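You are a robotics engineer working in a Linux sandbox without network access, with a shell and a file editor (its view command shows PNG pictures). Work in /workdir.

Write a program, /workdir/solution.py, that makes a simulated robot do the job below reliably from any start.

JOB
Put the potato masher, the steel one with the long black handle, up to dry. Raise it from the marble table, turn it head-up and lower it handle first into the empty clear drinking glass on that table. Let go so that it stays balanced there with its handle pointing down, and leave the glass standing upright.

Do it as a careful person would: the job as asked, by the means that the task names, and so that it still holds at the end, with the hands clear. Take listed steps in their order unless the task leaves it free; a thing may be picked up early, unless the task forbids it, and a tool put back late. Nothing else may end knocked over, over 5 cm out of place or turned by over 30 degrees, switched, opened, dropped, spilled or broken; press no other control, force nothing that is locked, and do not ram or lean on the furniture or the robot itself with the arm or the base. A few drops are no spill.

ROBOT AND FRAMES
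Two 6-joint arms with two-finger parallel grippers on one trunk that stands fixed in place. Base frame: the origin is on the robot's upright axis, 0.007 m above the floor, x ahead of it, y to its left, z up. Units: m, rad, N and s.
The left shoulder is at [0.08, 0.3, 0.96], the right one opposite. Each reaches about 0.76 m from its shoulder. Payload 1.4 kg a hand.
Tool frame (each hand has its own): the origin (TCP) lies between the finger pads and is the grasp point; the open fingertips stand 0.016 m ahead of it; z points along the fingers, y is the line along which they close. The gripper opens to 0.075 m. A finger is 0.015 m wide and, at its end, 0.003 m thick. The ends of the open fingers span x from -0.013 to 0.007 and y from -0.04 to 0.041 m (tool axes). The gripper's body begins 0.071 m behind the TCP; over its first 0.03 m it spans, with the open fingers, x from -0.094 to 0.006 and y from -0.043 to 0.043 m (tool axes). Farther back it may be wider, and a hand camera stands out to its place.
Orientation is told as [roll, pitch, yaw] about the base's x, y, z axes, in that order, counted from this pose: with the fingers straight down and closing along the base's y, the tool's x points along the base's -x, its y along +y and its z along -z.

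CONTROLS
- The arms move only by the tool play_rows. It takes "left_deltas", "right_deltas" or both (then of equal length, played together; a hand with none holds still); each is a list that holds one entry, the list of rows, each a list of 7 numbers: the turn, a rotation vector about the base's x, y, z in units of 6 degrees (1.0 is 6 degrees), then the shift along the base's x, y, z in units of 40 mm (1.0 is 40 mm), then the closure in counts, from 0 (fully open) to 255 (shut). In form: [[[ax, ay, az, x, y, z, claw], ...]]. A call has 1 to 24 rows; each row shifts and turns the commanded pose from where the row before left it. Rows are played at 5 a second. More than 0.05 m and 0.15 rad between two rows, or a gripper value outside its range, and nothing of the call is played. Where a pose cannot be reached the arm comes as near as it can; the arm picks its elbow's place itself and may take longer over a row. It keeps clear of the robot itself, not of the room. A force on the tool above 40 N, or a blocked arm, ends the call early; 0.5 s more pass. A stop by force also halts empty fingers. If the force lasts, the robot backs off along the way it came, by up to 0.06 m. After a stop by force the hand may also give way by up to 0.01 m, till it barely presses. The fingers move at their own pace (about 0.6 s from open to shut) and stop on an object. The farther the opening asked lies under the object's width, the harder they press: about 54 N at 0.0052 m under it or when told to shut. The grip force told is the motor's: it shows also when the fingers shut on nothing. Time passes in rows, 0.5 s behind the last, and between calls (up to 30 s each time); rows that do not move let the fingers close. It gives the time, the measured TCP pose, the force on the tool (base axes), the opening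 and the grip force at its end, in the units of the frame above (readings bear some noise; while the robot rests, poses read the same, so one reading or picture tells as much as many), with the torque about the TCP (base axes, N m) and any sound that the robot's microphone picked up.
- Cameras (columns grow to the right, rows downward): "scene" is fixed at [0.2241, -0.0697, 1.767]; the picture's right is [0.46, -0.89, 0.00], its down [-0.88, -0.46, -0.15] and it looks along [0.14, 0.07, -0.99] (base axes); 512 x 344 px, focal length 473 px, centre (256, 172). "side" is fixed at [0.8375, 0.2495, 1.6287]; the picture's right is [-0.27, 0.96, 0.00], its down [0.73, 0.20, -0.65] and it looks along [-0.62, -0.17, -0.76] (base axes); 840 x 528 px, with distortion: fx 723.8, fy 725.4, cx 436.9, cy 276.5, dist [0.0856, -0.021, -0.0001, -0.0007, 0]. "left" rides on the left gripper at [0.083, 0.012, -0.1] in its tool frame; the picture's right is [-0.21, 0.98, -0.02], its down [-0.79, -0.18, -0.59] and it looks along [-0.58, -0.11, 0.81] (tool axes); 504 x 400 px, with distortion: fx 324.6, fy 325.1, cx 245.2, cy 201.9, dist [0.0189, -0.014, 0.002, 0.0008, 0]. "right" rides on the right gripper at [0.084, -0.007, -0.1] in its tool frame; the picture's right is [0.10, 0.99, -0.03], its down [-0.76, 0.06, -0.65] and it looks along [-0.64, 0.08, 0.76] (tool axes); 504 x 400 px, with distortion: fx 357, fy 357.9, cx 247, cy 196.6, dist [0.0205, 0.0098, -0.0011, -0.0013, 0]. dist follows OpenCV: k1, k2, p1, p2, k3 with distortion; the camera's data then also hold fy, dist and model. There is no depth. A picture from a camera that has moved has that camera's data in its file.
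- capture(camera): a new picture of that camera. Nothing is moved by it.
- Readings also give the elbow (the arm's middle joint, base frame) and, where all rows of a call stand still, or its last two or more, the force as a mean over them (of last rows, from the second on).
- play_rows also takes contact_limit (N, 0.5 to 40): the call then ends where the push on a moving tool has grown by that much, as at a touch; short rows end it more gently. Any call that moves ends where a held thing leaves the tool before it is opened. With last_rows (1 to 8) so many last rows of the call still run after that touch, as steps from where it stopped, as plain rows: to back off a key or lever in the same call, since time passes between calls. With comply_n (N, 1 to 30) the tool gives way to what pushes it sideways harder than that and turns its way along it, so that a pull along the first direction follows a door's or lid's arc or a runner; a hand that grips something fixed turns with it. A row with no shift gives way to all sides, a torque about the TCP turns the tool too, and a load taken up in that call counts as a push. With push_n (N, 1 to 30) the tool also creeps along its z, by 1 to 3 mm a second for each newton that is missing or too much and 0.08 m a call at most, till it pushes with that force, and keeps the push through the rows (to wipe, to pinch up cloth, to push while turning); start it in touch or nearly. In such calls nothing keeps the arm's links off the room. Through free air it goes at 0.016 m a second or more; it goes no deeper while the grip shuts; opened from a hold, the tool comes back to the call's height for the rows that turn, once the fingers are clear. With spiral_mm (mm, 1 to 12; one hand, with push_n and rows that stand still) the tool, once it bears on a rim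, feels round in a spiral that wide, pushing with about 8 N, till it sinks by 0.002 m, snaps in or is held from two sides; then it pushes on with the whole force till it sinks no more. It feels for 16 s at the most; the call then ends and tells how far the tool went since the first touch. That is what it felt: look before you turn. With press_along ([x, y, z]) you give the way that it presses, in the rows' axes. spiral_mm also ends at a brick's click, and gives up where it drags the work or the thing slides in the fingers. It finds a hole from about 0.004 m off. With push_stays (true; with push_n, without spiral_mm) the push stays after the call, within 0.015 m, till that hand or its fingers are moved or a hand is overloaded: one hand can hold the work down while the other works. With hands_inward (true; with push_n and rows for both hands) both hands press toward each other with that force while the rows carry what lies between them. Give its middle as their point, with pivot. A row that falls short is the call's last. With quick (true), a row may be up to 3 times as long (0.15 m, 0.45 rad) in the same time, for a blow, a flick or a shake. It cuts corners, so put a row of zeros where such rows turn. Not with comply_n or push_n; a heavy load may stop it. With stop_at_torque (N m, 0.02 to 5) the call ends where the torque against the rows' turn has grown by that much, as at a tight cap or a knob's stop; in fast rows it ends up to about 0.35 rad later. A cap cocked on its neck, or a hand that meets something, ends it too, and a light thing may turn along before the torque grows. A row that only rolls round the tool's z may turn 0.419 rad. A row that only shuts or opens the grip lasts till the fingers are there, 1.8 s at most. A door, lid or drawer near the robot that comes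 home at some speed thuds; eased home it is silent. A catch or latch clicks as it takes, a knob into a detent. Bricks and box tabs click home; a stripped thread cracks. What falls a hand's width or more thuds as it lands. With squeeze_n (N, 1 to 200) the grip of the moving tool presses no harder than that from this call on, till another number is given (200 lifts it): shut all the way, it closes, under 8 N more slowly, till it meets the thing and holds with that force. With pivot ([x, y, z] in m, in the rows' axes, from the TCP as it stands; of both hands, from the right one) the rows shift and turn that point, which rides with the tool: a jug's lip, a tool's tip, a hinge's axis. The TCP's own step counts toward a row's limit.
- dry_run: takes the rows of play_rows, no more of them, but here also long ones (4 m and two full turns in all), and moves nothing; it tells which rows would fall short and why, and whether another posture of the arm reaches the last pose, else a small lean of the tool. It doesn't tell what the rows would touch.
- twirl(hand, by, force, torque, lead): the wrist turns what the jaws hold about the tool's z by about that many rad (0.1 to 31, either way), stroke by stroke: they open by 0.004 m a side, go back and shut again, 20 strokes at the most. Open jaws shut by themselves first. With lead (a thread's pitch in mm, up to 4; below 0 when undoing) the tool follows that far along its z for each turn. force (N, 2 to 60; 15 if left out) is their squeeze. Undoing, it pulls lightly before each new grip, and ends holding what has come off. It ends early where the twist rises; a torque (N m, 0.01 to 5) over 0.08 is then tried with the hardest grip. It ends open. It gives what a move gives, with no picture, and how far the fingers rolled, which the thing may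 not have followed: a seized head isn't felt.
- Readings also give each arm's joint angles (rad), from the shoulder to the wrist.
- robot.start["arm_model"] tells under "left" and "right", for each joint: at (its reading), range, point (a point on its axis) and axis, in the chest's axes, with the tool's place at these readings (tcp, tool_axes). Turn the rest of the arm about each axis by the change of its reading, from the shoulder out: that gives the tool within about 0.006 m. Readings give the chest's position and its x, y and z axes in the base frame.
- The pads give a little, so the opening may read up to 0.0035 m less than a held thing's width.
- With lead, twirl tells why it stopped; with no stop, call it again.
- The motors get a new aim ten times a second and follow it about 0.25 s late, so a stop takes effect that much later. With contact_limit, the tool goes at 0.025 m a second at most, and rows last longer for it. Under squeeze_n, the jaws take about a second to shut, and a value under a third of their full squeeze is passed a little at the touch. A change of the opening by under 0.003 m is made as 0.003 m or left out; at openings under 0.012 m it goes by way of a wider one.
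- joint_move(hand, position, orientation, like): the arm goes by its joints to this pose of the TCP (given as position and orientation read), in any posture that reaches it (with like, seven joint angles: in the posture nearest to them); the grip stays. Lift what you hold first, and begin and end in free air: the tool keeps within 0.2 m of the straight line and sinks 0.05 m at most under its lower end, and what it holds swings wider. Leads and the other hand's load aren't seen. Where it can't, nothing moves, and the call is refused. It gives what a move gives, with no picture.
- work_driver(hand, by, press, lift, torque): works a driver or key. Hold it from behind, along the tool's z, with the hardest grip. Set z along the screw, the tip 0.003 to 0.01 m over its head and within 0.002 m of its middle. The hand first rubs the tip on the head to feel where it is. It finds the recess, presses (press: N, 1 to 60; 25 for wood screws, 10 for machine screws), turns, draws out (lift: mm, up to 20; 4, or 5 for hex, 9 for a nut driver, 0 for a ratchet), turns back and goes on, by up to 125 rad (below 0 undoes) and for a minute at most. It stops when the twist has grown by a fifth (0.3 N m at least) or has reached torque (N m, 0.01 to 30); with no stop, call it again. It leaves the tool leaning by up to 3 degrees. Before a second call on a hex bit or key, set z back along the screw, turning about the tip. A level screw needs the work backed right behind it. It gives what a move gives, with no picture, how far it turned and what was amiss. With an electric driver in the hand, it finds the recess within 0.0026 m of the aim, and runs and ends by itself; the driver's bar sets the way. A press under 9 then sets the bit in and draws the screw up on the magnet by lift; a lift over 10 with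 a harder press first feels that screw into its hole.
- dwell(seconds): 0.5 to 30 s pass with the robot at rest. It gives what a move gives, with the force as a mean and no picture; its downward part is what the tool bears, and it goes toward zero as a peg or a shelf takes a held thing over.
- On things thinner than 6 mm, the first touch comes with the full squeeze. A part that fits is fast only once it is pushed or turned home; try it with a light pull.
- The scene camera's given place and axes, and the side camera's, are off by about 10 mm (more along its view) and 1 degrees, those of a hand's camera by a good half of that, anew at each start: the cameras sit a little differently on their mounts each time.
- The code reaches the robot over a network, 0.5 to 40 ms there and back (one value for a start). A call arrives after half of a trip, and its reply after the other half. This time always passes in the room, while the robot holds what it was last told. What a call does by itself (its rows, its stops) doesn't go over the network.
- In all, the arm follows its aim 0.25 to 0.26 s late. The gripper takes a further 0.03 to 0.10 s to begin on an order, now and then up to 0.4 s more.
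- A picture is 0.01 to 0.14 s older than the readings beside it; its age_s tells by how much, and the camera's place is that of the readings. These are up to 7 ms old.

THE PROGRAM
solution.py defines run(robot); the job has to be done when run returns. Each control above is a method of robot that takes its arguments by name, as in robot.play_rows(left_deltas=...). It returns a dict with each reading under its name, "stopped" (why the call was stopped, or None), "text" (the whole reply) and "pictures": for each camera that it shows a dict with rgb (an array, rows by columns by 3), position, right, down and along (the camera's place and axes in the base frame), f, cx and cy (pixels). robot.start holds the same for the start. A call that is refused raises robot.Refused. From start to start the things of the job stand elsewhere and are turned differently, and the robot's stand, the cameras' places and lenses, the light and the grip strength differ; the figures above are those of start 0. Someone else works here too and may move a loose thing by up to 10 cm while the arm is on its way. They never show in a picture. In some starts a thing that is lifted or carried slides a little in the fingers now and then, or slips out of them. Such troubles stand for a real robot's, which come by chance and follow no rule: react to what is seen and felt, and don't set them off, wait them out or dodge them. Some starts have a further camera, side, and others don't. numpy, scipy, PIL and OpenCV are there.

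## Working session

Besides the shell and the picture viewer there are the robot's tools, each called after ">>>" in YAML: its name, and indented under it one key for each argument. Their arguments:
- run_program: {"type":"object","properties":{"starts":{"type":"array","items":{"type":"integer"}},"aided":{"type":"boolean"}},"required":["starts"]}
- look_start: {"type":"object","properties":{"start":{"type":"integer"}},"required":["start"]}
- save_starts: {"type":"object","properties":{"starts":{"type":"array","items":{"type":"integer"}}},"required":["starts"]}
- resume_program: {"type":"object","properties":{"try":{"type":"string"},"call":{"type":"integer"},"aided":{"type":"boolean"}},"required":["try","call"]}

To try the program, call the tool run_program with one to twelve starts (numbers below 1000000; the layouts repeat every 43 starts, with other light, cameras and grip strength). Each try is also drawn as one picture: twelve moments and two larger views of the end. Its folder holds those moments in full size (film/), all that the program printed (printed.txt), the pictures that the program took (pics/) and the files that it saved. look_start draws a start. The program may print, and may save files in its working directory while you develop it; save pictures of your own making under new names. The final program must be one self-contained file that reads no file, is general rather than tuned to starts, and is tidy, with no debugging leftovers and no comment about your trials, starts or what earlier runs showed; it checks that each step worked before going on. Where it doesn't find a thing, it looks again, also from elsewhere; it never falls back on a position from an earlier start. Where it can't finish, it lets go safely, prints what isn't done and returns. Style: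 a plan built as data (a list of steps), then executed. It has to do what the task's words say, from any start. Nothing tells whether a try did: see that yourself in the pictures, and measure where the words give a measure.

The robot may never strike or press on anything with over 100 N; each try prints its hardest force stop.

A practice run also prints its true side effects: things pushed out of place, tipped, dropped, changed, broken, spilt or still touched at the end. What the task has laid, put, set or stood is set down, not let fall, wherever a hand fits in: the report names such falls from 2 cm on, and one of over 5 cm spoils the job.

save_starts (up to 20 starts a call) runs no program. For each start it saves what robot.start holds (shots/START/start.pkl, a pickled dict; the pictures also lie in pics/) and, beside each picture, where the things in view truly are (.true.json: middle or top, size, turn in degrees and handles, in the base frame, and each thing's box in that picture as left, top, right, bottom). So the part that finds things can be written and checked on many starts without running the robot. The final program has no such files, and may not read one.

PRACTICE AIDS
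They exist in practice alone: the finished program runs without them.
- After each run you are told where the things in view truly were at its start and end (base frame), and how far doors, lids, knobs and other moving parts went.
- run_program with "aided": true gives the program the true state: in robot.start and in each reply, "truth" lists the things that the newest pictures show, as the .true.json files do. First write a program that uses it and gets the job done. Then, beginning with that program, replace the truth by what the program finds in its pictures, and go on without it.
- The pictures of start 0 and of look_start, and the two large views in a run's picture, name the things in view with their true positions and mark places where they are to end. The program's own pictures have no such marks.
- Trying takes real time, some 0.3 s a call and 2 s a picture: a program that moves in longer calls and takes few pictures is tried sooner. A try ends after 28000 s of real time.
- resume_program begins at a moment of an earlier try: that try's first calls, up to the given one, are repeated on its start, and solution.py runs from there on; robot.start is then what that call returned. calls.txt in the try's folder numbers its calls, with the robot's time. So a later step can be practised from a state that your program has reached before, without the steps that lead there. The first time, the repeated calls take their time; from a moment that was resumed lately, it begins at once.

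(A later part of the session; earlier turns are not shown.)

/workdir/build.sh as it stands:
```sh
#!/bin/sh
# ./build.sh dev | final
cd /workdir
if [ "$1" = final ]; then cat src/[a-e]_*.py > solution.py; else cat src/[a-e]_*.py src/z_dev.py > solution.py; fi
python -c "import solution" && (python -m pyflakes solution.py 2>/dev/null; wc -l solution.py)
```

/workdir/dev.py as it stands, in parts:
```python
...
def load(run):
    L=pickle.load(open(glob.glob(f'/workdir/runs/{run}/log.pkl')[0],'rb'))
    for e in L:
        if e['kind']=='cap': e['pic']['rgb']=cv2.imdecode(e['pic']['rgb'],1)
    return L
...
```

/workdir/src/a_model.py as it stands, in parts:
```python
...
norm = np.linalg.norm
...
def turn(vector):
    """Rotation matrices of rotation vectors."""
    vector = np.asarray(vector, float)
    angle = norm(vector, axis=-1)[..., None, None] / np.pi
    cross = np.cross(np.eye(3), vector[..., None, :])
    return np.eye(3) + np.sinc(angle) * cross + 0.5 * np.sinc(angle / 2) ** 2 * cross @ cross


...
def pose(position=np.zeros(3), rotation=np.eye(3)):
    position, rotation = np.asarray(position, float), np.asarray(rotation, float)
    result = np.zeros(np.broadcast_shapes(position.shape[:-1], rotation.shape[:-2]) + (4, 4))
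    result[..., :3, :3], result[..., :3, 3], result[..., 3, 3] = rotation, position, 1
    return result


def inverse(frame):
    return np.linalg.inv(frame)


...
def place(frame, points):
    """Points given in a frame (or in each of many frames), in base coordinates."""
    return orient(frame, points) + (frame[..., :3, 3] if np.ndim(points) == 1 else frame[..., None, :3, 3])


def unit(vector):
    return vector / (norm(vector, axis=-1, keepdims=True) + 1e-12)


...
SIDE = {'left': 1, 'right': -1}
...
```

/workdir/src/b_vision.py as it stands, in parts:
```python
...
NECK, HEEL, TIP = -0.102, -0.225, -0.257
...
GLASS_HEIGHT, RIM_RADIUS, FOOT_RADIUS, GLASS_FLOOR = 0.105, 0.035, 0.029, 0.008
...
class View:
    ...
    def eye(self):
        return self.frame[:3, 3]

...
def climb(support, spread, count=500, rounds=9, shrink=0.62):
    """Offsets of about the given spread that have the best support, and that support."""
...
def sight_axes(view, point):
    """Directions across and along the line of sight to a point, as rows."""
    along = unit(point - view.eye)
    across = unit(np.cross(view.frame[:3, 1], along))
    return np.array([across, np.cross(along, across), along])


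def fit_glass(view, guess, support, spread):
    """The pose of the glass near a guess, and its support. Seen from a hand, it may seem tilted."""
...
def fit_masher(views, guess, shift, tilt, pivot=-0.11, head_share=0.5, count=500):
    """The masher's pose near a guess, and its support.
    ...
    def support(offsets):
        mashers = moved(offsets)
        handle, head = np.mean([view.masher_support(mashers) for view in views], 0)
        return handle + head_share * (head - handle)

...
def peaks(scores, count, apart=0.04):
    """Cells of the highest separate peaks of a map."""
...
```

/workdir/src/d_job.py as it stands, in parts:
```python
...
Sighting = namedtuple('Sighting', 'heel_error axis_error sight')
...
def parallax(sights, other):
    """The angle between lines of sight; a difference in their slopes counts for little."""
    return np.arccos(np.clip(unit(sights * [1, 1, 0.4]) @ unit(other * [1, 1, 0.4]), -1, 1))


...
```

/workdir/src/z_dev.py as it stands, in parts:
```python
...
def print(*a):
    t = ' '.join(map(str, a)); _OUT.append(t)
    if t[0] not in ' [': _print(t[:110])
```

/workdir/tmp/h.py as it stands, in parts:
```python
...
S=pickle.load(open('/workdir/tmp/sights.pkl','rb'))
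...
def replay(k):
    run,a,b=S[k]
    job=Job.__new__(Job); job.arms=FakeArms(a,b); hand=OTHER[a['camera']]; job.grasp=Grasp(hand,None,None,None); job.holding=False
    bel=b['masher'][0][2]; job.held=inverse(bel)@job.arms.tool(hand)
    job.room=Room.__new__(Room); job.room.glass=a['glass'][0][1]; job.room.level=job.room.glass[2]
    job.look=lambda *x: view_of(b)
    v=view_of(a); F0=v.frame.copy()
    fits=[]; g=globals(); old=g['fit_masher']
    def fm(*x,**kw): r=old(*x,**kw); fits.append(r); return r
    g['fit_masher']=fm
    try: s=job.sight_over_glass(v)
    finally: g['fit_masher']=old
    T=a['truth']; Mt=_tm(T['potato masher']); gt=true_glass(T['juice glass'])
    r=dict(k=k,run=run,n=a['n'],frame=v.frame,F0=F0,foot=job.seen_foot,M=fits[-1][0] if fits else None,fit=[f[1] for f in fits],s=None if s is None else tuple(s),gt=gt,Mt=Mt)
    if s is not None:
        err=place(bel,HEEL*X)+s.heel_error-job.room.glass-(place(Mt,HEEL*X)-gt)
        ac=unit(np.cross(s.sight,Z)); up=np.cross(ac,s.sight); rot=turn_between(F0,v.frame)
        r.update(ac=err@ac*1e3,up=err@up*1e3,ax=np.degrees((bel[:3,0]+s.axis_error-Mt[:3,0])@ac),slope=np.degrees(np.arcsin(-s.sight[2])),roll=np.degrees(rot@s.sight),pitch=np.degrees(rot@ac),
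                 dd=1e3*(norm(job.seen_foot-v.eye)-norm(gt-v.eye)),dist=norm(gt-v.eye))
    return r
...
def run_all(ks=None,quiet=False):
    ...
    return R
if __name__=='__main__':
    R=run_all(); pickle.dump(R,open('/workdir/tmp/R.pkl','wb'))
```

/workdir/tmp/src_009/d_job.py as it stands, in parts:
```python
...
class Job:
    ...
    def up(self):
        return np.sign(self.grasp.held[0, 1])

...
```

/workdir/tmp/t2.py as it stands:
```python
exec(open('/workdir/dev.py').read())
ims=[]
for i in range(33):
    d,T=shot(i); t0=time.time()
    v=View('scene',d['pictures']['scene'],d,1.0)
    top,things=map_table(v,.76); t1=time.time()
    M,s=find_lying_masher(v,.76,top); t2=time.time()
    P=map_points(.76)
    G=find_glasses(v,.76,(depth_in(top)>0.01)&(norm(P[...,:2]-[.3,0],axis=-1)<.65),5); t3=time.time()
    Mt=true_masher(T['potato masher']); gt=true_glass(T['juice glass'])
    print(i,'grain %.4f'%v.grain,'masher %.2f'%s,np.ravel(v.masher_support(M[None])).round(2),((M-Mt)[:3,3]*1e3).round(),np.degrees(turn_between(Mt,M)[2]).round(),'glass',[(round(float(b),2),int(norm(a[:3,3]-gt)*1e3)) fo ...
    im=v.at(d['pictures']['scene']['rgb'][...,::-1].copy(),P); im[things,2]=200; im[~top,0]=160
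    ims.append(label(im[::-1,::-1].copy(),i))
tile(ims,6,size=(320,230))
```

View /workdir/tmp/a.png

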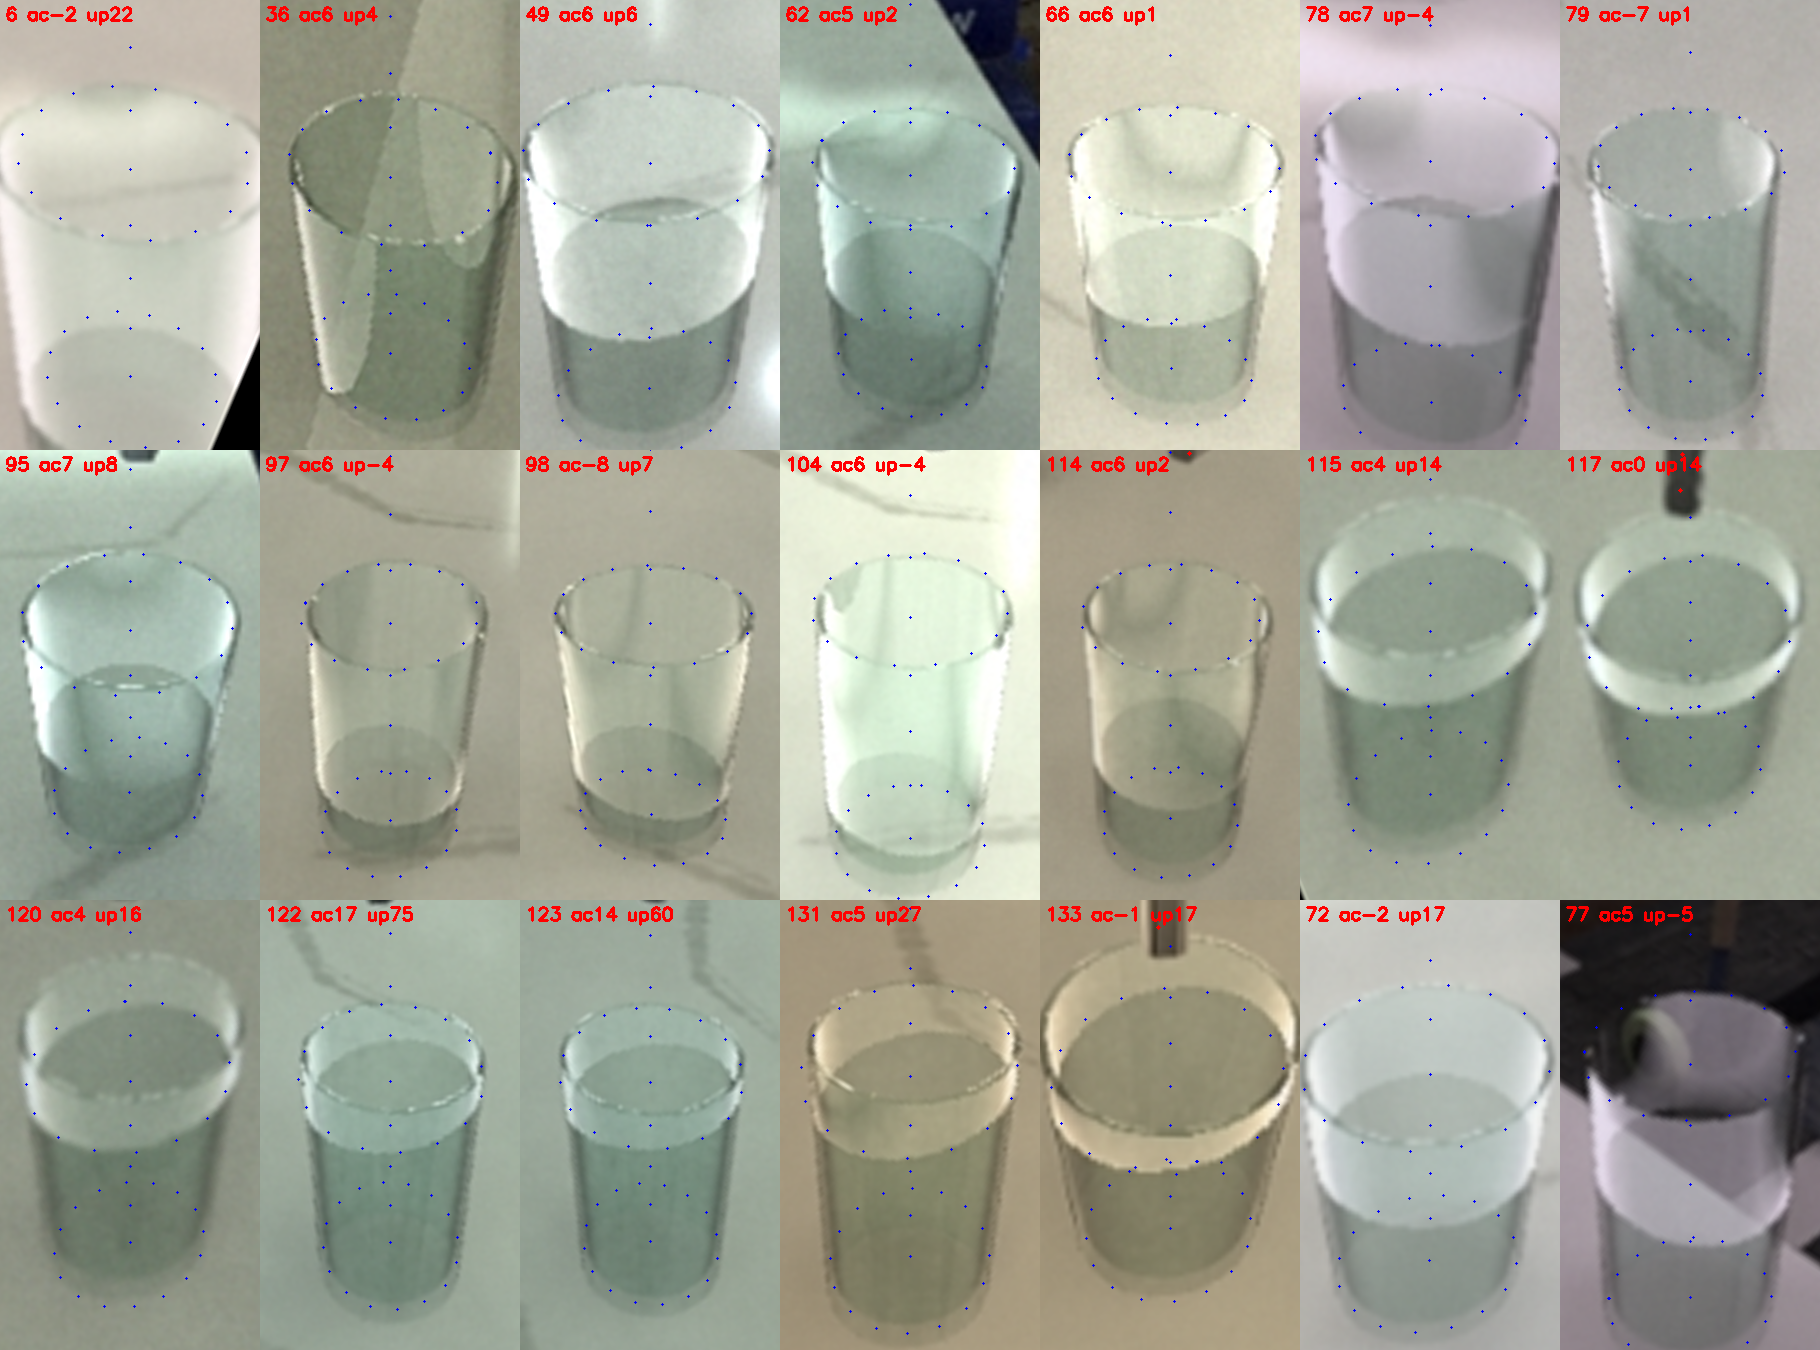

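```bash
cd /workdir && cat > tmp/q.py <<'EOF'
__name__='x'; exec(open('/workdir/tmp/h.py').read())
R=[r for r in pickle.load(open('/workdir/tmp/R.pkl','rb')) if r['s']]
dz=np.array([1e3*(r['foot'][2]-S[r['k']][1]['glass'][0][1][2]) for r in R]); up=np.array([r['up'] for r in R]); ac=np.array([r['ac'] for r in R]); roll=np.array([r['roll'] for r in R])
print(np.percentile(dz,[0,5,10,25,50,75,90,95,100]).round())
ok=abs(up)<40
print('up~dz',np.polyfit(dz[ok],up[ok],1),np.corrcoef(dz[ok],up[ok])[0,1],'ac~roll',np.polyfit(roll[ok],ac[ok],1),np.corrcoef(roll[ok],ac[ok])[0,1])
for h in SIDE:
    m=np.array([S[r['k']][1]['camera']==h for r in R])&ok; print(h,m.sum(),'ac',ac[m].mean(),ac[m].std(),'roll',roll[m].mean(),roll[m].std(),'dz',dz[m].mean(),dz[m].std())
print('believed level err',np.percentile([1e3*(S[r['k']][1]['glass'][0][1][2]-r['gt'][2]) for r in R],[0,10,50,90,100]))
print({tuple(S[r['k']][1]['truth']['juice glass']['size']) for r in R}); print(S[0][1]['truth']['potato masher'])
EOF
python tmp/q.py
```

```text
[-98. -60. -42. -22.  -6.   1.   8.  13.  66.]
up~dz [-0.168  0.355] -0.6193836980452107 ac~roll [0.155 0.677] 0.11051551752158764
left 61 ac 0.6451931960751168 2.909677110264422 roll -0.08697492485744082 2.109100389820298 dz -4.601221956497132 17.48610374050848
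right 72 ac 0.6499957507030159 2.5278023205417077 roll -0.2782686473469511 1.7551373769152308 dz -16.309653126310867 23.188668150935477
believed level err [-31.842  -6.047   3.088   9.388  23.528]
{(0.072, 0.068, 0.105)}
{'name': 'potato masher', 'centre': [0.414, -0.061, 1.031], 'size': [0.259, 0.08, 0.04], 'yaw': -138.0, 'tilt': 90, 'foot_top_z': [0.9, 1.162], 'handles': [[0.415, -0.06, 0.998]]}
```

```bash
cd /workdir && cp -r src tmp/src_032 && python - <<'EOF'
import sys; sys.path.insert(0,'/workdir'); from ed import sub
sub('def fit_glass(view, guess, support, spread):','''def fit_glass(view, guess, level, support, spread):
    """The pose of the glass near a guess, and its support.

    Seen from a hand it may seem tilted, but the camera's height over its foot is known.
    """
    middle = place(guess, 0.7 * GLASS_HEIGHT * Z)
    axes = sight_axes(view, middle)

    def moved(offsets):
        return pose(middle + offsets[..., :3] @ axes, turn(offsets[..., 3:] @ [X, Y])) @ pose(-middle) @ guess

    def merit(offsets):
        glasses = moved(offsets)
        return support(glasses) - HW * (place(inverse(glasses), view.eye)[:, 2] + level - view.eye[2]) ** 2

    scales = [0.6, 0.6, 2.4, 0, 0] if view.is_level else [1, 1, 5, 15, 15]
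    offset, best = climb(merit, spread * np.array(scales), 300)
    return moved(offset), best


import os
HW = float(os.environ.get('HW', 25))


''','def fit_masher(')
sub("""    matches = [fit_glass(view, pose(points[cell]), view.glass_support, 0.005) for cell in peaks(scores, count, 0.02)]
""","""    matches = [fit_glass(view, pose(points[cell]), level, view.glass_support, 0.005)
               for cell in peaks(scores, count, 0.02)]
""")
sub("fit_glass(view, matches[0][0],","fit_glass(view, matches[0][0], foot[2],")
EOF
export OMP_NUM_THREADS=1 OPENBLAS_NUM_THREADS=1; for w in 25 80; do echo HW $w; HW=$w python tmp/h.py; done
```

```text
HW 25
17 023_start18 175 ac 4.5 up 3.1 ax -2.4 slope 46.7 roll -1.0 pitch -3.7 dd -4.8 [0.71 0.78 0.7 ]
18 023_start18 184 ac 4.6 up 7.2 ax -3.6 slope 46.8 roll 0.8 pitch -5.6 dd -13.2 [0.67 0.74 0.67]
20 023_start18 202 ac 5.0 up 9.6 ax -7.2 slope 44.9 roll 2.9 pitch -2.2 dd -17.1 [0.68 0.74 0.65]
22 023_start18 219 ac 4.4 up 5.5 ax -2.2 slope 38.3 roll -3.2 pitch -4.6 dd -8.5 [0.59 0.77 0.63]
35 024_start13 90 ac 5.6 up 6.0 ax -0.6 slope 39.6 roll 0.5 pitch -3.0 dd 22.8 [0.64 0.84 0.72]
36 024_start13 99 ac 5.2 up 3.0 ax -0.4 slope 46.0 roll 0.1 pitch -2.1 dd 26.0 [0.72 0.81 0.72]
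49 024_start29 134 ac 5.5 up 5.0 ax -0.5 slope 36.8 roll 2.5 pitch -3.0 dd 3.7 [0.67 0.81 0.7 ]
50 024_start32 36 ac 4.5 up 1.0 ax -2.4 slope 33.3 roll -0.7 pitch -0.8 dd 0.5 [0.76 0.92 0.71]
61 031_start11 134 ac 4.9 up -0.3 ax 0.6 slope 34.3 roll -1.1 pitch -0.5 dd 8.1 [0.76 0.84 0.75]
62 031_start11 142 ac 4.9 up -1.4 ax 0.3 slope 37.1 roll -0.9 pitch -3.0 dd 9.9 [0.72 0.74 0.67]
66 031_start3 90 ac 5.7 up 0.4 ax -1.7 slope 36.3 roll -0.6 pitch -2.2 dd -0.5 [0.8  0.87 0.72]
69 031_start3 113 ac 4.3 up -0.9 ax -3.2 slope 34.7 roll -0.2 pitch -2.3 dd 3.6 [0.73 0.76 0.65]
75 031_start5 54 ac -4.0 up 3.9 ax 3.7 slope 43.2 roll 0.4 pitch -0.4 dd 5.2 [0.7 0.8 0.7]
77 031_start6 97 ac 5.6 up -11.1 ax 2.6 slope 31.7 roll 3.3 pitch 4.2 dd 21.9 [0.81 0.89 0.79]
78 031_start6 105 ac 6.9 up -4.8 ax -0.9 slope 34.0 roll 0.8 pitch 4.3 dd 20.1 [0.74 0.83 0.74]
79 031_start7 39 ac -7.0 up 0.7 ax -0.9 slope 34.6 roll -0.8 pitch 0.9 dd 3.3 [0.81 0.87 0.77]
86 031_start8 90 ac 4.5 up 2.0 ax -4.2 slope 47.8 roll -1.7 pitch 1.3 dd 26.0 [0.77 0.84 0.73]
95 032_start11 105 ac 6.0 up 7.7 ax -0.7 slope 43.8 roll -0.1 pitch -0.9 dd -2.5 [0.75 0.84 0.73]
96 032_start11 113 ac 4.2 up 2.6 ax 2.6 slope 36.5 roll -0.7 pitch -0.5 dd 3.3 [0.68 0.8  0.68]
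97 032_start12 45 ac 5.6 up -4.5 ax 2.0 slope 35.3 roll 5.3 pitch 2.2 dd 16.6 [0.78 0.82 0.76]
98 032_start12 52 ac -6.3 up 2.5 ax 2.0 slope 33.9 roll 4.9 pitch 3.0 dd 3.0 [0.63 0.8  0.63]
100 032_start12 69 ac -5.1 up -0.5 ax 0.6 slope 34.0 roll 4.7 pitch 2.0 dd 5.0 [0.69 0.79 0.61]
104 032_start15 60 ac 5.8 up -4.1 ax 0.8 slope 34.0 roll 1.4 pitch -0.3 dd -7.0 [0.79 0.85 0.78]
106 032_start16 95 ac 4.2 up 1.2 ax 0.3 slope 36.8 roll -2.2 pitch 2.8 dd 0.6 [0.8  0.86 0.76]
114 032_start20 107 ac 5.7 up 2.0 ax 1.8 slope 35.6 roll 4.7 pitch -1.7 dd 10.8 [0.76 0.85 0.74]
120 032_start23 105 ac 5.7 up 17.2 ax -1.7 slope 47.6 roll -1.7 pitch -3.8 dd 39.4 [0.81 0.93 0.8 ]
126 032_start24 133 ac 4.3 up -2.1 ax 0.7 slope 36.9 roll -2.0 pitch -1.9 dd -7.2 [0.74 0.81 0.71]
ac mean 0.6 sd 2.7 p50 1.7 p90 5.1 max 7.0
up mean 1.1 sd 4.4 p50 3.1 p90 6.7 max 17.2
ax mean 0.1 sd 1.6 p50 1.0 p90 2.5 max 7.2
roll mean -0.3 sd 1.9 p50 1.0 p90 3.4 max 5.9
pitch mean -1.3 sd 2.9 p50 2.1 p90 5.0 max 9.2
dd mean 3.8 sd 11.3 p50 7.0 p90 20.7 max 39.4
HW 80
17 023_start18 175 ac 4.0 up 1.8 ax -1.8 slope 46.7 roll -1.0 pitch -3.6 dd -4.6 [0.71 0.8  0.69]
18 023_start18 184 ac 4.6 up 7.7 ax -3.5 slope 46.9 roll 0.7 pitch -5.7 dd -11.7 [0.66 0.73 0.66]
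20 023_start18 202 ac 4.8 up 9.7 ax -7.1 slope 45.0 roll 2.8 pitch -2.3 dd -15.9 [0.68 0.74 0.64]
22 023_start18 219 ac 4.5 up 5.7 ax -2.5 slope 38.5 roll -3.3 pitch -4.8 dd -9.5 [0.59 0.78 0.63]
35 024_start13 90 ac 5.8 up 4.2 ax -0.7 slope 37.7 roll 0.6 pitch -1.1 dd 16.7 [0.64 0.84 0.72]
36 024_start13 99 ac 4.8 up 2.2 ax -0.7 slope 44.9 roll -0.1 pitch -1.0 dd 23.3 [0.72 0.81 0.71]
50 024_start32 36 ac 4.4 up 1.2 ax -2.4 slope 33.4 roll -0.7 pitch -0.9 dd 0.2 [0.75 0.9  0.71]
61 031_start11 134 ac 4.6 up -3.4 ax 0.9 slope 34.1 roll -1.1 pitch -0.2 dd 8.0 [0.75 0.85 0.76]
62 031_start11 142 ac 5.1 up -3.1 ax 0.0 slope 35.5 roll -1.0 pitch -1.5 dd 8.7 [0.72 0.74 0.67]
66 031_start3 90 ac 6.2 up 0.2 ax -1.9 slope 36.1 roll -0.5 pitch -2.1 dd 0.8 [0.8  0.87 0.72]
69 031_start3 113 ac 4.2 up -0.6 ax -3.3 slope 34.9 roll -0.3 pitch -2.5 dd 4.3 [0.73 0.76 0.65]
77 031_start6 97 ac 6.4 up -11.2 ax 2.0 slope 31.6 roll 3.3 pitch 4.3 dd 21.4 [0.81 0.88 0.78]
78 031_start6 105 ac 6.9 up -5.3 ax -0.8 slope 33.5 roll 0.8 pitch 4.7 dd 19.2 [0.74 0.83 0.74]
79 031_start7 39 ac -7.0 up 0.5 ax -0.9 slope 34.6 roll -0.8 pitch 0.9 dd 3.7 [0.81 0.87 0.77]
92 031_start9 117 ac 2.8 up 33.4 ax -2.9 slope 34.9 roll -1.5 pitch 2.3 dd -5.6 [0.72 0.8  0.69]
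95 032_start11 105 ac 5.8 up 7.1 ax -0.7 slope 43.7 roll -0.1 pitch -0.9 dd -0.5 [0.75 0.84 0.73]
96 032_start11 113 ac 4.3 up 2.8 ax 2.6 slope 36.6 roll -0.7 pitch -0.6 dd 2.5 [0.68 0.8  0.68]
98 032_start12 52 ac -6.4 up 2.6 ax 1.9 slope 34.0 roll 4.8 pitch 2.9 dd 3.9 [0.62 0.79 0.63]
99 032_start12 61 ac -4.5 up -4.1 ax 0.2 slope 36.2 roll 2.7 pitch -0.5 dd 13.8 [0.78 0.85 0.77]
100 032_start12 69 ac -4.3 up 2.0 ax 2.4 slope 36.4 roll 4.6 pitch -0.5 dd 11.2 [0.69 0.8  0.62]
104 032_start15 60 ac 5.9 up -4.8 ax 0.5 slope 33.6 roll 1.4 pitch 0.1 dd -6.8 [0.79 0.87 0.79]
106 032_start16 95 ac 4.1 up 0.3 ax 0.3 slope 36.8 roll -2.2 pitch 2.8 dd 0.3 [0.8  0.86 0.76]
110 032_start19 69 ac -1.0 up 35.0 ax 0.6 slope 80.8 roll -0.0 pitch -11.7 dd -18.0 [0.67 0.76 0.66]
114 032_start20 107 ac 5.8 up 2.0 ax 1.8 slope 35.8 roll 4.8 pitch -1.8 dd 10.9 [0.76 0.85 0.74]
120 032_start23 105 ac 5.4 up 15.6 ax -1.8 slope 44.3 roll -1.8 pitch -0.6 dd 25.5 [0.83 0.93 0.8 ]
ac mean 0.6 sd 2.6 p50 1.7 p90 4.6 max 7.0
up mean 0.8 sd 6.0 p50 2.8 p90 7.4 max 35.0
ax mean 0.0 sd 1.6 p50 1.0 p90 2.6 max 7.1
roll mean -0.3 sd 1.9 p50 1.0 p90 3.2 max 6.0
pitch mean -1.0 sd 3.0 p50 1.9 p90 5.0 max 11.7
dd mean 2.8 sd 10.4 p50 7.4 p90 17.3 max 39.0
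```

```bash
cd /workdir && python - <<'EOF'
import sys; sys.path.insert(0,'/workdir'); from ed import sub
sub("""import os
HW = float(os.environ.get('HW', 25))


""","")
sub("- HW * (place","- 35 * (place")
EOF
cat > tmp/h2.py <<'EOF'
__name__='__main__'; src_=open('/workdir/tmp/h.py').read().split("if __name__")[0]
# perturb the belief to test the search
src_=src_.replace("bel=b['masher'][0][2];","rng=np.random.default_rng(k+1000*int(sys.argv[1])); bel=b['masher'][0][2]; c_=place(bel,0*X); bel=pose(rng.normal(0,.008,3))@pose(c_,turn(rng.normal(0,.025,3)))@pose(-c_)@bel;")
exec(src_)
R=run_all(quiet=True)
for r in R:
    if r['s'] and (abs(r['ac'])>8 or abs(r['up'])>18): print(r['k'],r['run'],r['n'],' '.join('%s %.1f'%(k,r[k]) for k in('ac','up','ax','slope','roll','pitch','dd')),np.round(r['fit'],2))
pickle.dump(R,open('/workdir/tmp/R.pkl','wb'))
EOF
export OMP_NUM_THREADS=1 OPENBLAS_NUM_THREADS=1; for s in 1 2; do python tmp/h2.py $s; done
```

```text
ac mean 0.7 sd 2.6 p50 1.5 p90 4.8 max 7.0
up mean 1.1 sd 4.9 p50 3.2 p90 7.8 max 16.1
ax mean 0.0 sd 1.7 p50 1.0 p90 2.5 max 7.5
roll mean -0.3 sd 1.9 p50 1.0 p90 3.3 max 5.9
pitch mean -1.2 sd 2.8 p50 2.1 p90 4.9 max 8.8
dd mean 3.5 sd 10.8 p50 6.9 p90 19.0 max 37.4
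ac mean 0.6 sd 2.5 p50 1.5 p90 4.6 max 7.4
up mean 0.9 sd 4.8 p50 3.0 p90 7.7 max 16.4
ax mean 0.0 sd 1.6 p50 1.0 p90 2.4 max 7.3
roll mean -0.3 sd 1.9 p50 1.0 p90 3.3 max 5.9
pitch mean -1.2 sd 2.8 p50 2.1 p90 4.9 max 8.8
dd mean 3.5 sd 10.8 p50 6.9 p90 19.0 max 37.4
```

```bash
cd /workdir && export OMP_NUM_THREADS=1 OPENBLAS_NUM_THREADS=1; python tmp/h.py | tail -6; cat > tmp/q2.py <<'EOF'
__name__='x'; exec(open('/workdir/tmp/h.py').read())
R=[r for r in pickle.load(open('/workdir/tmp/R.pkl','rb')) if r['s']]
P=[]; seen=set()
for a,b in itertools.combinations(R,2):
    ga,gb=(S[r['k']][1]['glass'][0][1] for r in (a,b))
    if a['run']==b['run'] and norm(ga-gb)<1e-6:
        sa,sb=Sighting(*a['s']),Sighting(*b['s']); par=np.degrees(parallax(sa.sight,sb.sight))
        true=np.mean([place(r['Mt'],HEEL*X)-r['gt']-(place(S[r['k']][2]['masher'][0][2],HEEL*X)-ga) for r in (a,b)],0)
        first=norm(ga-[S[r['k']][1]['glass'][0][1] for r in R if r['run']==a['run']][0])<1e-6
        if par>17: P.append((sa,sb,par,true,first,a['run']))
T=np.array([p[3] for p in P if p[4]])*1e3; print(len(P),len(T),'belief err',T.mean(0),T.std(0),abs(T).max(0))
def ag(ss,a,u,d,z,z0=0):
    he,_,s=map(np.array,zip(*ss)); ac=unit(np.cross(s,Z))
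    sc=np.stack([ac/a,np.cross(ac,s)/u,s/d],1)
    return np.linalg.lstsq(np.vstack([*sc,Z/z]),np.append((sc@he[...,None]).ravel(),z0/z),rcond=None)[0]
for prm in [(.002,.0055,.03,1),(.0026,.0045,.03,1),(.0026,.0045,.03,.012),(.0026,.0045,.03,.008),(.0026,.0045,.03,.005),(.0026,.0055,.03,.005),(.0026,.0055,.06,.005),(.0026,.0055,.02,.007)]:
    E=np.array([ag(p[:2],*prm)-p[3] for p in P if p[4]])*1e3; h=norm(E[:,:2],axis=1)
    print(prm,'horizontal rms %.1f p90 %.1f max %.1f'%(np.sqrt((h**2).mean()),*np.percentile(h,[90,100])),'z %.1f %.1f'%(E[:,2].mean(),E[:,2].std()))
EOF
python tmp/q2.py
```

```text
ac mean 0.6 sd 2.7 p50 1.7 p90 4.9 max 7.2
up mean 0.9 sd 4.5 p50 3.0 p90 6.7 max 16.8
ax mean 0.1 sd 1.7 p50 1.0 p90 2.5 max 7.1
roll mean -0.3 sd 1.9 p50 1.0 p90 3.3 max 5.9
pitch mean -1.2 sd 2.8 p50 2.1 p90 4.9 max 8.8
dd mean 3.5 sd 10.8 p50 6.9 p90 19.0 max 37.4
92 54 belief err [-0.896  5.464 -0.614] [ 9.186 15.472  7.55 ] [20.382 36.908 15.407]
(0.002, 0.0055, 0.03, 1) horizontal rms 5.7 p90 9.7 max 12.2 z 0.6 4.4
(0.0026, 0.0045, 0.03, 1) horizontal rms 5.6 p90 9.7 max 12.2 z 0.5 4.2
(0.0026, 0.0045, 0.03, 0.012) horizontal rms 5.9 p90 9.7 max 14.9 z 0.5 3.6
(0.0026, 0.0045, 0.03, 0.008) horizontal rms 6.3 p90 10.3 max 16.7 z 0.6 3.9
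(0.0026, 0.0045, 0.03, 0.005) horizontal rms 7.2 p90 11.9 max 18.9 z 0.6 4.9
(0.0026, 0.0055, 0.03, 0.005) horizontal rms 6.9 p90 11.2 max 18.2 z 0.6 5.1
(0.0026, 0.0055, 0.06, 0.005) horizontal rms 6.7 p90 10.8 max 18.4 z 0.5 5.1
(0.0026, 0.0055, 0.02, 0.007) horizontal rms 6.8 p90 10.7 max 17.0 z 0.8 4.6
```

```bash
cd /workdir && ./build.sh dev && OMP_NUM_THREADS=1 python tmp/t2.py | tail -8
```

```text
1488 solution.py
25 grain 0.0052 masher 0.87 [0.98 0.79] [ -9. -13.  -0.] -0.0 glass [(0.58, 13), (0.45, 371), (0.42, 65), (0.41, 403), (0.38, 44)] 0.0 0.7 0.9
26 grain 0.0083 masher 0.84 [0.92 0.8 ] [ 6. -3. 27.] 1.0 glass [(0.68, 12), (0.63, 310), (0.55, 313), (0.41, 206), (0.39, 391)] 0.0 0.7 1.0
27 grain 0.0057 masher 0.84 [0.98 0.74] [ 3.  5. -6.] 0.0 glass [(0.8, 13), (0.7, 17), (0.68, 10), (0.53, 393), (0.4, 377)] 0.0 0.7 1.0
28 grain 0.0035 masher 0.69 [0.86 0.57] [ 7.  2. 16.] -1.0 glass [(0.87, 11), (0.78, 10), (0.76, 10), (0.75, 13), (0.55, 285)] 0.0 0.7 1.0
29 grain 0.0032 masher 0.86 [0.96 0.79] [17.  7. -8.] -1.0 glass [(0.84, 25), (0.72, 22), (0.48, 419), (0.42, 311), (0.37, 404)] 0.0 0.7 0.7
30 grain 0.0043 masher 0.79 [0.97 0.65] [14.  1. -5.] -3.0 glass [(0.86, 9), (0.77, 13), (0.72, 6), (0.42, 412), (0.41, 384)] 0.0 0.7 1.0
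31 grain 0.0072 masher 0.81 [0.94 0.7 ] [ 1. -6. -9.] -1.0 glass [(0.79, 9), (0.69, 6), (0.65, 14), (0.36, 265), (0.32, 107)] 0.0 0.7 0.8
32 grain 0.0049 masher 0.85 [0.98 0.72] [-7. 29. -3.] 0.0 glass [(0.84, 29), (0.62, 448), (0.61, 473), (0.6, 111), (0.5, 153)] 0.0 0.7 1.0
```

>>> run_program:
  starts: [26,43,44,45,46,47,48,49]
  aided: true

```text
start 26: the program ran to its end; ended at 255 s after 206 calls; force stops 0; side effects: none; picture: runs/033_start26/film.png
truly, at the start (base frame, m): potato masher middle [0.752, 0.202, 0.771], turned -1.0 degrees; juice glass middle [0.563, 0.031, 0.811], turned 105.0 degrees; ladle middle [0.458, 0.443, 0.802], turned -106.0 degrees; paper napkin middle [0.088, 0.525, 0.759], its own corners [[0.071, 0.637, 0.759], [-0.024, 0.507, 0.759], [0.106, 0.413, 0.759], [0.2, 0.543, 0.759]], 100% lying open; wiping cloth middle [0.249, 0.662, 0.759], its own corners [[0.214, 0.783, 0.762], [0.126, 0.665, 0.759], [0.283, 0.547, 0.76], [0.371, 0.665, 0.759]], 100% lying open
truly, at the end (base frame, m): potato masher middle [0.582, 0.052, 0.887], turned 46.0 degrees; juice glass middle [0.562, 0.031, 0.811], turned 105.0 degrees; paper napkin middle [0.088, 0.525, 0.759], its own corners [[0.071, 0.637, 0.759], [-0.024, 0.507, 0.759], [0.106, 0.413, 0.759], [0.2, 0.543, 0.759]], 100% lying open; wiping cloth middle [0.249, 0.662, 0.759], its own corners [[0.214, 0.783, 0.762], [0.126, 0.665, 0.759], [0.283, 0.547, 0.76], [0.371, 0.665, 0.759]], 100% lying open; ladle middle [0.458, 0.443, 0.802], turned -106.0 degrees; banknote middle [0.011, 0.652, 0.759], its own corners [[-0.072, 0.665, 0.759], [0.051, 0.579, 0.759], [0.094, 0.639, 0.759], [-0.029, 0.725, 0.759]], 100% lying open; banknote middle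 [-0.046, 0.582, 0.759], its own corners [[-0.127, 0.6, 0.759], [-0.011, 0.506, 0.759], [0.036, 0.564, 0.759], [-0.081, 0.658, 0.759]], 100% lying open; banknote checker lamp switch middle [0.172, 0.85, 0.92], turned to 0.0 degrees (shut 0.0, open 90.0)
truly, parts that move: banknote checker lamp switch turns from 0 (shut) to 90 (open) degrees: 0 at the start, 0 to 0 on the way, 0 at the end
Done: the masher stands handle down in the glass.

start 43: the program ran to its end; ended at 130 s after 98 calls; force stops 0; side effects: none; picture: runs/033_start43/film.png
truly, at the start (base frame, m): potato masher middle [0.409, 0.219, 0.765], turned -93.0 degrees; juice glass middle [0.416, -0.058, 0.805], turned -179.0 degrees; ladle middle [0.398, 0.489, 0.796], turned -162.0 degrees; paper napkin middle [0.111, 0.6, 0.753], its own corners [[0.097, 0.712, 0.754], [-0.001, 0.586, 0.753], [0.125, 0.488, 0.753], [0.223, 0.614, 0.753]], 100% lying open
truly, at the end (base frame, m): potato masher middle [0.39, -0.067, 0.881], turned -170.0 degrees; juice glass middle [0.419, -0.058, 0.805], turned -180.0 degrees; ladle middle [0.398, 0.489, 0.796], turned -162.0 degrees; paper napkin middle [0.111, 0.6, 0.753], its own corners [[0.097, 0.712, 0.754], [-0.001, 0.586, 0.753], [0.125, 0.488, 0.753], [0.223, 0.614, 0.753]], 100% lying open; wiping cloth middle [0.276, 0.733, 0.753], its own corners [[0.244, 0.854, 0.756], [0.153, 0.739, 0.754], [0.306, 0.616, 0.754], [0.398, 0.732, 0.754]], 100% lying open; banknote middle [-0.021, 0.661, 0.753], its own corners [[-0.102, 0.682, 0.753], [0.012, 0.584, 0.753], [0.06, 0.64, 0.753], [-0.054, 0.738, 0.753]], 100% lying open; banknote middle [0.037, 0.729, 0.753], its own corners [[-0.045, 0.744, 0.753], [0.075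, 0.655, 0.753], [0.12, 0.714, 0.753], [-0.001, 0.804, 0.753]], 100% lying open; banknote checker lamp switch middle [0.204, 0.923, 0.914], turned to 0.0 degrees (shut 0.0, open 90.0)
truly, parts that move: banknote checker lamp switch turns from 0 (shut) to 90 (open) degrees: 0 at the start, 0 to 0 on the way, 0 at the end
Done: the masher stands handle down in the glass.

start 44: the program ran to its end; ended at 155 s after 120 calls; force stops 0; side effects: none; picture: runs/033_start44/film.png
truly, at the start (base frame, m): potato masher middle [0.435, 0.141, 0.77], turned -125.0 degrees; juice glass middle [0.539, -0.138, 0.81], turned 8.0 degrees; ladle middle [0.475, 0.433, 0.801], turned -141.0 degrees; paper napkin middle [0.148, 0.49, 0.758], its own corners [[0.128, 0.602, 0.759], [0.037, 0.471, 0.758], [0.168, 0.379, 0.758], [0.259, 0.51, 0.758]], 100% lying open; wiping cloth middle [0.306, 0.63, 0.759], its own corners [[0.269, 0.751, 0.761], [0.183, 0.631, 0.759], [0.342, 0.515, 0.759], [0.429, 0.636, 0.759]], 100% lying open
truly, at the end (base frame, m): potato masher middle [0.512, -0.153, 0.886], turned -157.0 degrees; juice glass middle [0.539, -0.138, 0.81], turned 8.0 degrees; paper napkin middle [0.148, 0.49, 0.758], its own corners [[0.128, 0.602, 0.759], [0.037, 0.471, 0.758], [0.168, 0.379, 0.758], [0.259, 0.51, 0.758]], 100% lying open; wiping cloth middle [0.306, 0.63, 0.759], its own corners [[0.269, 0.751, 0.761], [0.183, 0.631, 0.759], [0.342, 0.515, 0.759], [0.429, 0.636, 0.759]], 100% lying open; banknote middle [0.069, 0.616, 0.758], its own corners [[-0.014, 0.627, 0.758], [0.11, 0.543, 0.758], [0.151, 0.604, 0.758], [0.027, 0.688, 0.759]], 100% lying open; ladle middle [0.475, 0.433, 0.801], turned -141.0 degrees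; banknote middle [0.013, 0.545, 0.758], its own corners [[-0.069, 0.562, 0.758], [0.049, 0.47, 0.758], [0.095, 0.528, 0.758], [-0.023, 0.62, 0.758]], 100% lying open; banknote checker middle [0.153, 0.837, 0.833], turned -38.0 degrees; baklava piece middle [-0.083, 0.71, 0.775], turned -126.0 degrees; baklava piece middle [-0.129, 0.652, 0.775], turned -128.0 degrees
Done: the masher stands handle down in the glass.

start 45: the program ran to its end; ended at 112 s after 87 calls; force stops 1, the hardest at 41 N; side effects: none; picture: runs/033_start45/film.png
truly, at the start (base frame, m): potato masher middle [0.36, 0.192, 0.775], turned -172.0 degrees; juice glass middle [0.485, -0.061, 0.815], turned -6.0 degrees; ladle middle [0.478, 0.466, 0.806], turned -107.0 degrees; paper napkin middle [0.173, 0.553, 0.763], its own corners [[0.175, 0.667, 0.763], [0.06, 0.555, 0.763], [0.172, 0.44, 0.763], [0.286, 0.552, 0.763]], 100% lying open; wiping cloth middle [0.355, 0.661, 0.763], its own corners [[0.341, 0.786, 0.766], [0.234, 0.685, 0.763], [0.369, 0.542, 0.764], [0.476, 0.644, 0.763]], 100% lying open
truly, at the end (base frame, m): potato masher middle [0.308, 0.129, 0.775], turned -173.0 degrees; juice glass middle [0.485, -0.061, 0.815], turned -6.0 degrees; paper napkin middle [0.173, 0.553, 0.763], its own corners [[0.175, 0.667, 0.763], [0.06, 0.555, 0.763], [0.172, 0.44, 0.763], [0.286, 0.552, 0.763]], 100% lying open; banknote middle [0.051, 0.633, 0.763], its own corners [[-0.026, 0.665, 0.763], [0.073, 0.552, 0.763], [0.128, 0.6, 0.763], [0.03, 0.713, 0.763]], 100% lying open; ladle middle [0.478, 0.466, 0.806], turned -107.0 degrees; wiping cloth middle [0.355, 0.661, 0.763], its own corners [[0.341, 0.786, 0.766], [0.234, 0.685, 0.763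], [0.369, 0.542, 0.764], [0.476, 0.644, 0.763]], 100% lying open; banknote middle [0.119, 0.692, 0.763], its own corners [[0.04, 0.718, 0.763], [0.146, 0.613, 0.763], [0.198, 0.665, 0.763], [0.092, 0.771, 0.763]], 100% lying open
truly, parts that move: banknote checker lamp switch turns from 0 (shut) to 90 (open) degrees: 0 at the start, 0 to 0 on the way, 0 at the end
Could not take the masher and raise it: the fingers did not meet the table where it should be.
Could not take the masher and raise it: the fingers did not meet the table where it should be.
Could not take the masher and raise it: the fingers did not meet the table where it should be.
Could not take the masher and raise it: the fingers did not meet the table where it should be.
Not done: take the masher and raise it; see that it sits in the fingers; turn it head-up; centre its handle ov

start 46: the program ran to its end; ended at 167 s after 139 calls; force stops 0; side effects: none; picture: runs/033_start46/film.png
truly, at the start (base frame, m): potato masher middle [0.514, 0.352, 0.763], turned 11.0 degrees; juice glass middle [0.531, 0.11, 0.803], turned 35.0 degrees; paper napkin middle [0.161, 0.53, 0.751], its own corners [[0.158, 0.643, 0.751], [0.048, 0.527, 0.751], [0.165, 0.417, 0.751], [0.274, 0.534, 0.751]], 100% lying open; banknote middle [0.101, 0.666, 0.751], its own corners [[0.02, 0.689, 0.751], [0.131, 0.588, 0.751], [0.181, 0.643, 0.751], [0.07, 0.744, 0.751]], 100% lying open; wiping cloth middle [0.338, 0.646, 0.751], its own corners [[0.319, 0.77, 0.754], [0.216, 0.664, 0.751], [0.357, 0.527, 0.752], [0.46, 0.634, 0.751]], 100% lying open; banknote middle [0.036, 0.604, 0.751], its own corners [[-0.043, 0.632, 0.751], [0.061, 0.524, 0.751], [0.114, 0.575, 0.751], [0.01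, 0.683, 0.751]], 100% lying open; banknote checker lamp switch middle [0.285, 0.842, 0.912], turned to 0.0 degrees (shut 0.0, open 90.0); ladle middle [0.416, 0.492, 0.794], turned -129.0 degrees; banknote checker middle [0.216, 0.873, 0.825], turned -46.0 degrees
truly, at the end (base frame, m): potato masher middle [0.542, 0.138, 0.878], turned 74.0 degrees; juice glass middle [0.531, 0.11, 0.803], turned 35.0 degrees; paper napkin middle [0.161, 0.53, 0.751], its own corners [[0.158, 0.643, 0.751], [0.048, 0.527, 0.751], [0.165, 0.417, 0.751], [0.274, 0.534, 0.751]], 100% lying open; ladle middle [0.416, 0.492, 0.794], turned -129.0 degrees; banknote middle [0.036, 0.604, 0.751], its own corners [[-0.043, 0.632, 0.751], [0.061, 0.524, 0.751], [0.114, 0.575, 0.751], [0.01, 0.683, 0.751]], 100% lying open; banknote middle [0.101, 0.666, 0.751], its own corners [[0.02, 0.689, 0.751], [0.131, 0.588, 0.751], [0.181, 0.643, 0.751], [0.07, 0.744, 0.751]], 100% lying open; wiping cloth middle [0.338, 0.646, 0.751], its own corners [[0.319, 0.77, 0.754], [0.216, 0.664, 0.751], [0.357, 0.527, 0.752], [0.46, 0.634, 0.751]], 100% lying open; banknote checker lamp switch middle [0.285, 0.842, 0.912], turned to 0.0 degrees (shut 0.0, open 90.0)
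truly, parts that move: banknote checker lamp switch turns from 0 (shut) to 90 (open) degrees: 0 at the start, 0 to 0 on the way, 0 at the end
Done: the masher stands handle down in the glass.

start 47: the program ran to its end; ended at 144 s after 108 calls; force stops 0; side effects: none; picture: runs/033_start47/film.png
truly, at the start (base frame, m): potato masher middle [0.439, 0.064, 0.767], turned -134.0 degrees; juice glass middle [0.629, -0.173, 0.808], turned 44.0 degrees; ladle middle [0.464, 0.406, 0.799], turned 176.0 degrees
truly, at the end (base frame, m): potato masher middle [0.649, -0.195, 0.883], turned -56.0 degrees; juice glass middle [0.629, -0.172, 0.808], turned 44.0 degrees; ladle middle [0.464, 0.406, 0.799], turned 176.0 degrees; paper napkin middle [0.053, 0.59, 0.755], its own corners [[0.038, 0.703, 0.756], [-0.06, 0.575, 0.755], [0.067, 0.478, 0.755], [0.165, 0.605, 0.755]], 100% lying open; wiping cloth middle [0.217, 0.724, 0.756], its own corners [[0.185, 0.845, 0.758], [0.094, 0.729, 0.756], [0.248, 0.607, 0.756], [0.339, 0.724, 0.756]], 100% lying open; banknote middle [-0.022, 0.719, 0.755], its own corners [[-0.104, 0.734, 0.755], [0.017, 0.645, 0.755], [0.061, 0.704, 0.755], [-0.06, 0.794, 0.756]], 100% lying open; banknote middle [-0.08, 0.651, 0.755], its own corners [[-0.161, 0.671, 0.755], [-0.047, 0.574, 0.755], [0.001, 0.63, 0.755], [-0.113, 0.728, 0.755]], 100% lying open; banknote checker lamp switch middle [0.144, 0.913, 0.916], turned to 0.0 degrees (shut 0.0, open 90.0)
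truly, parts that move: banknote checker lamp switch turns from 0 (shut) to 90 (open) degrees: 0 at the start, 0 to 0 on the way, 0 at the end
Done: the masher stands handle down in the glass.

start 48: the program ran to its end; ended at 115 s after 91 calls; force stops 0; side effects: none; picture: runs/033_start48/film.png
truly, at the start (base frame, m): potato masher middle [0.468, -0.026, 0.762], turned -107.0 degrees; juice glass middle [0.582, -0.201, 0.803], turned 80.0 degrees; ladle middle [0.556, 0.302, 0.794], turned -159.0 degrees; paper napkin middle [0.177, 0.532, 0.75], its own corners [[0.174, 0.645, 0.751], [0.064, 0.529, 0.75], [0.181, 0.419, 0.75], [0.29, 0.536, 0.75]], 100% lying open; wiping cloth middle [0.354, 0.648, 0.751], its own corners [[0.335, 0.772, 0.753], [0.232, 0.666, 0.751], [0.373, 0.529, 0.751], [0.476, 0.636, 0.751]], 100% lying open
truly, at the end (base frame, m): potato masher middle [0.603, -0.223, 0.878], turned -53.0 degrees; juice glass middle [0.582, -0.201, 0.803], turned 80.0 degrees; paper napkin middle [0.177, 0.532, 0.75], its own corners [[0.174, 0.645, 0.751], [0.064, 0.529, 0.75], [0.181, 0.419, 0.75], [0.29, 0.536, 0.75]], 100% lying open; banknote middle [0.117, 0.668, 0.75], its own corners [[0.036, 0.691, 0.75], [0.147, 0.59, 0.75], [0.197, 0.645, 0.75], [0.086, 0.746, 0.751]], 100% lying open; wiping cloth middle [0.354, 0.648, 0.751], its own corners [[0.335, 0.772, 0.753], [0.232, 0.666, 0.751], [0.373, 0.529, 0.751], [0.476, 0.636, 0.751]], 100% lying open; ladle middle [0.556, 0.302, 0.794], turned -159.0 degrees
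Done: the masher stands handle down in the glass.

start 49: the program ran to its end; ended at 292 s after 235 calls; force stops 0; side effects: none; picture: runs/033_start49/film.png
truly, at the start (base frame, m): potato masher middle [0.595, 0.07, 0.778], turned -81.0 degrees; juice glass middle [0.476, -0.173, 0.819], turned -17.0 degrees; ladle middle [0.524, 0.351, 0.81], turned -122.0 degrees; paper napkin middle [0.186, 0.52, 0.766], its own corners [[0.176, 0.632, 0.767], [0.073, 0.509, 0.766], [0.196, 0.407, 0.766], [0.299, 0.53, 0.766]], 100% lying open
truly, at the end (base frame, m): potato masher middle [0.505, -0.182, 0.894], turned -13.0 degrees; juice glass middle [0.476, -0.173, 0.819], turned -17.0 degrees; paper napkin middle [0.186, 0.52, 0.766], its own corners [[0.176, 0.632, 0.767], [0.073, 0.509, 0.766], [0.196, 0.407, 0.766], [0.299, 0.53, 0.766]], 100% lying open; ladle middle [0.524, 0.351, 0.81], turned -122.0 degrees
Could not bring a hand over the masher: the masher is not where it was.
Done: the masher stands handle down in the glass.
```

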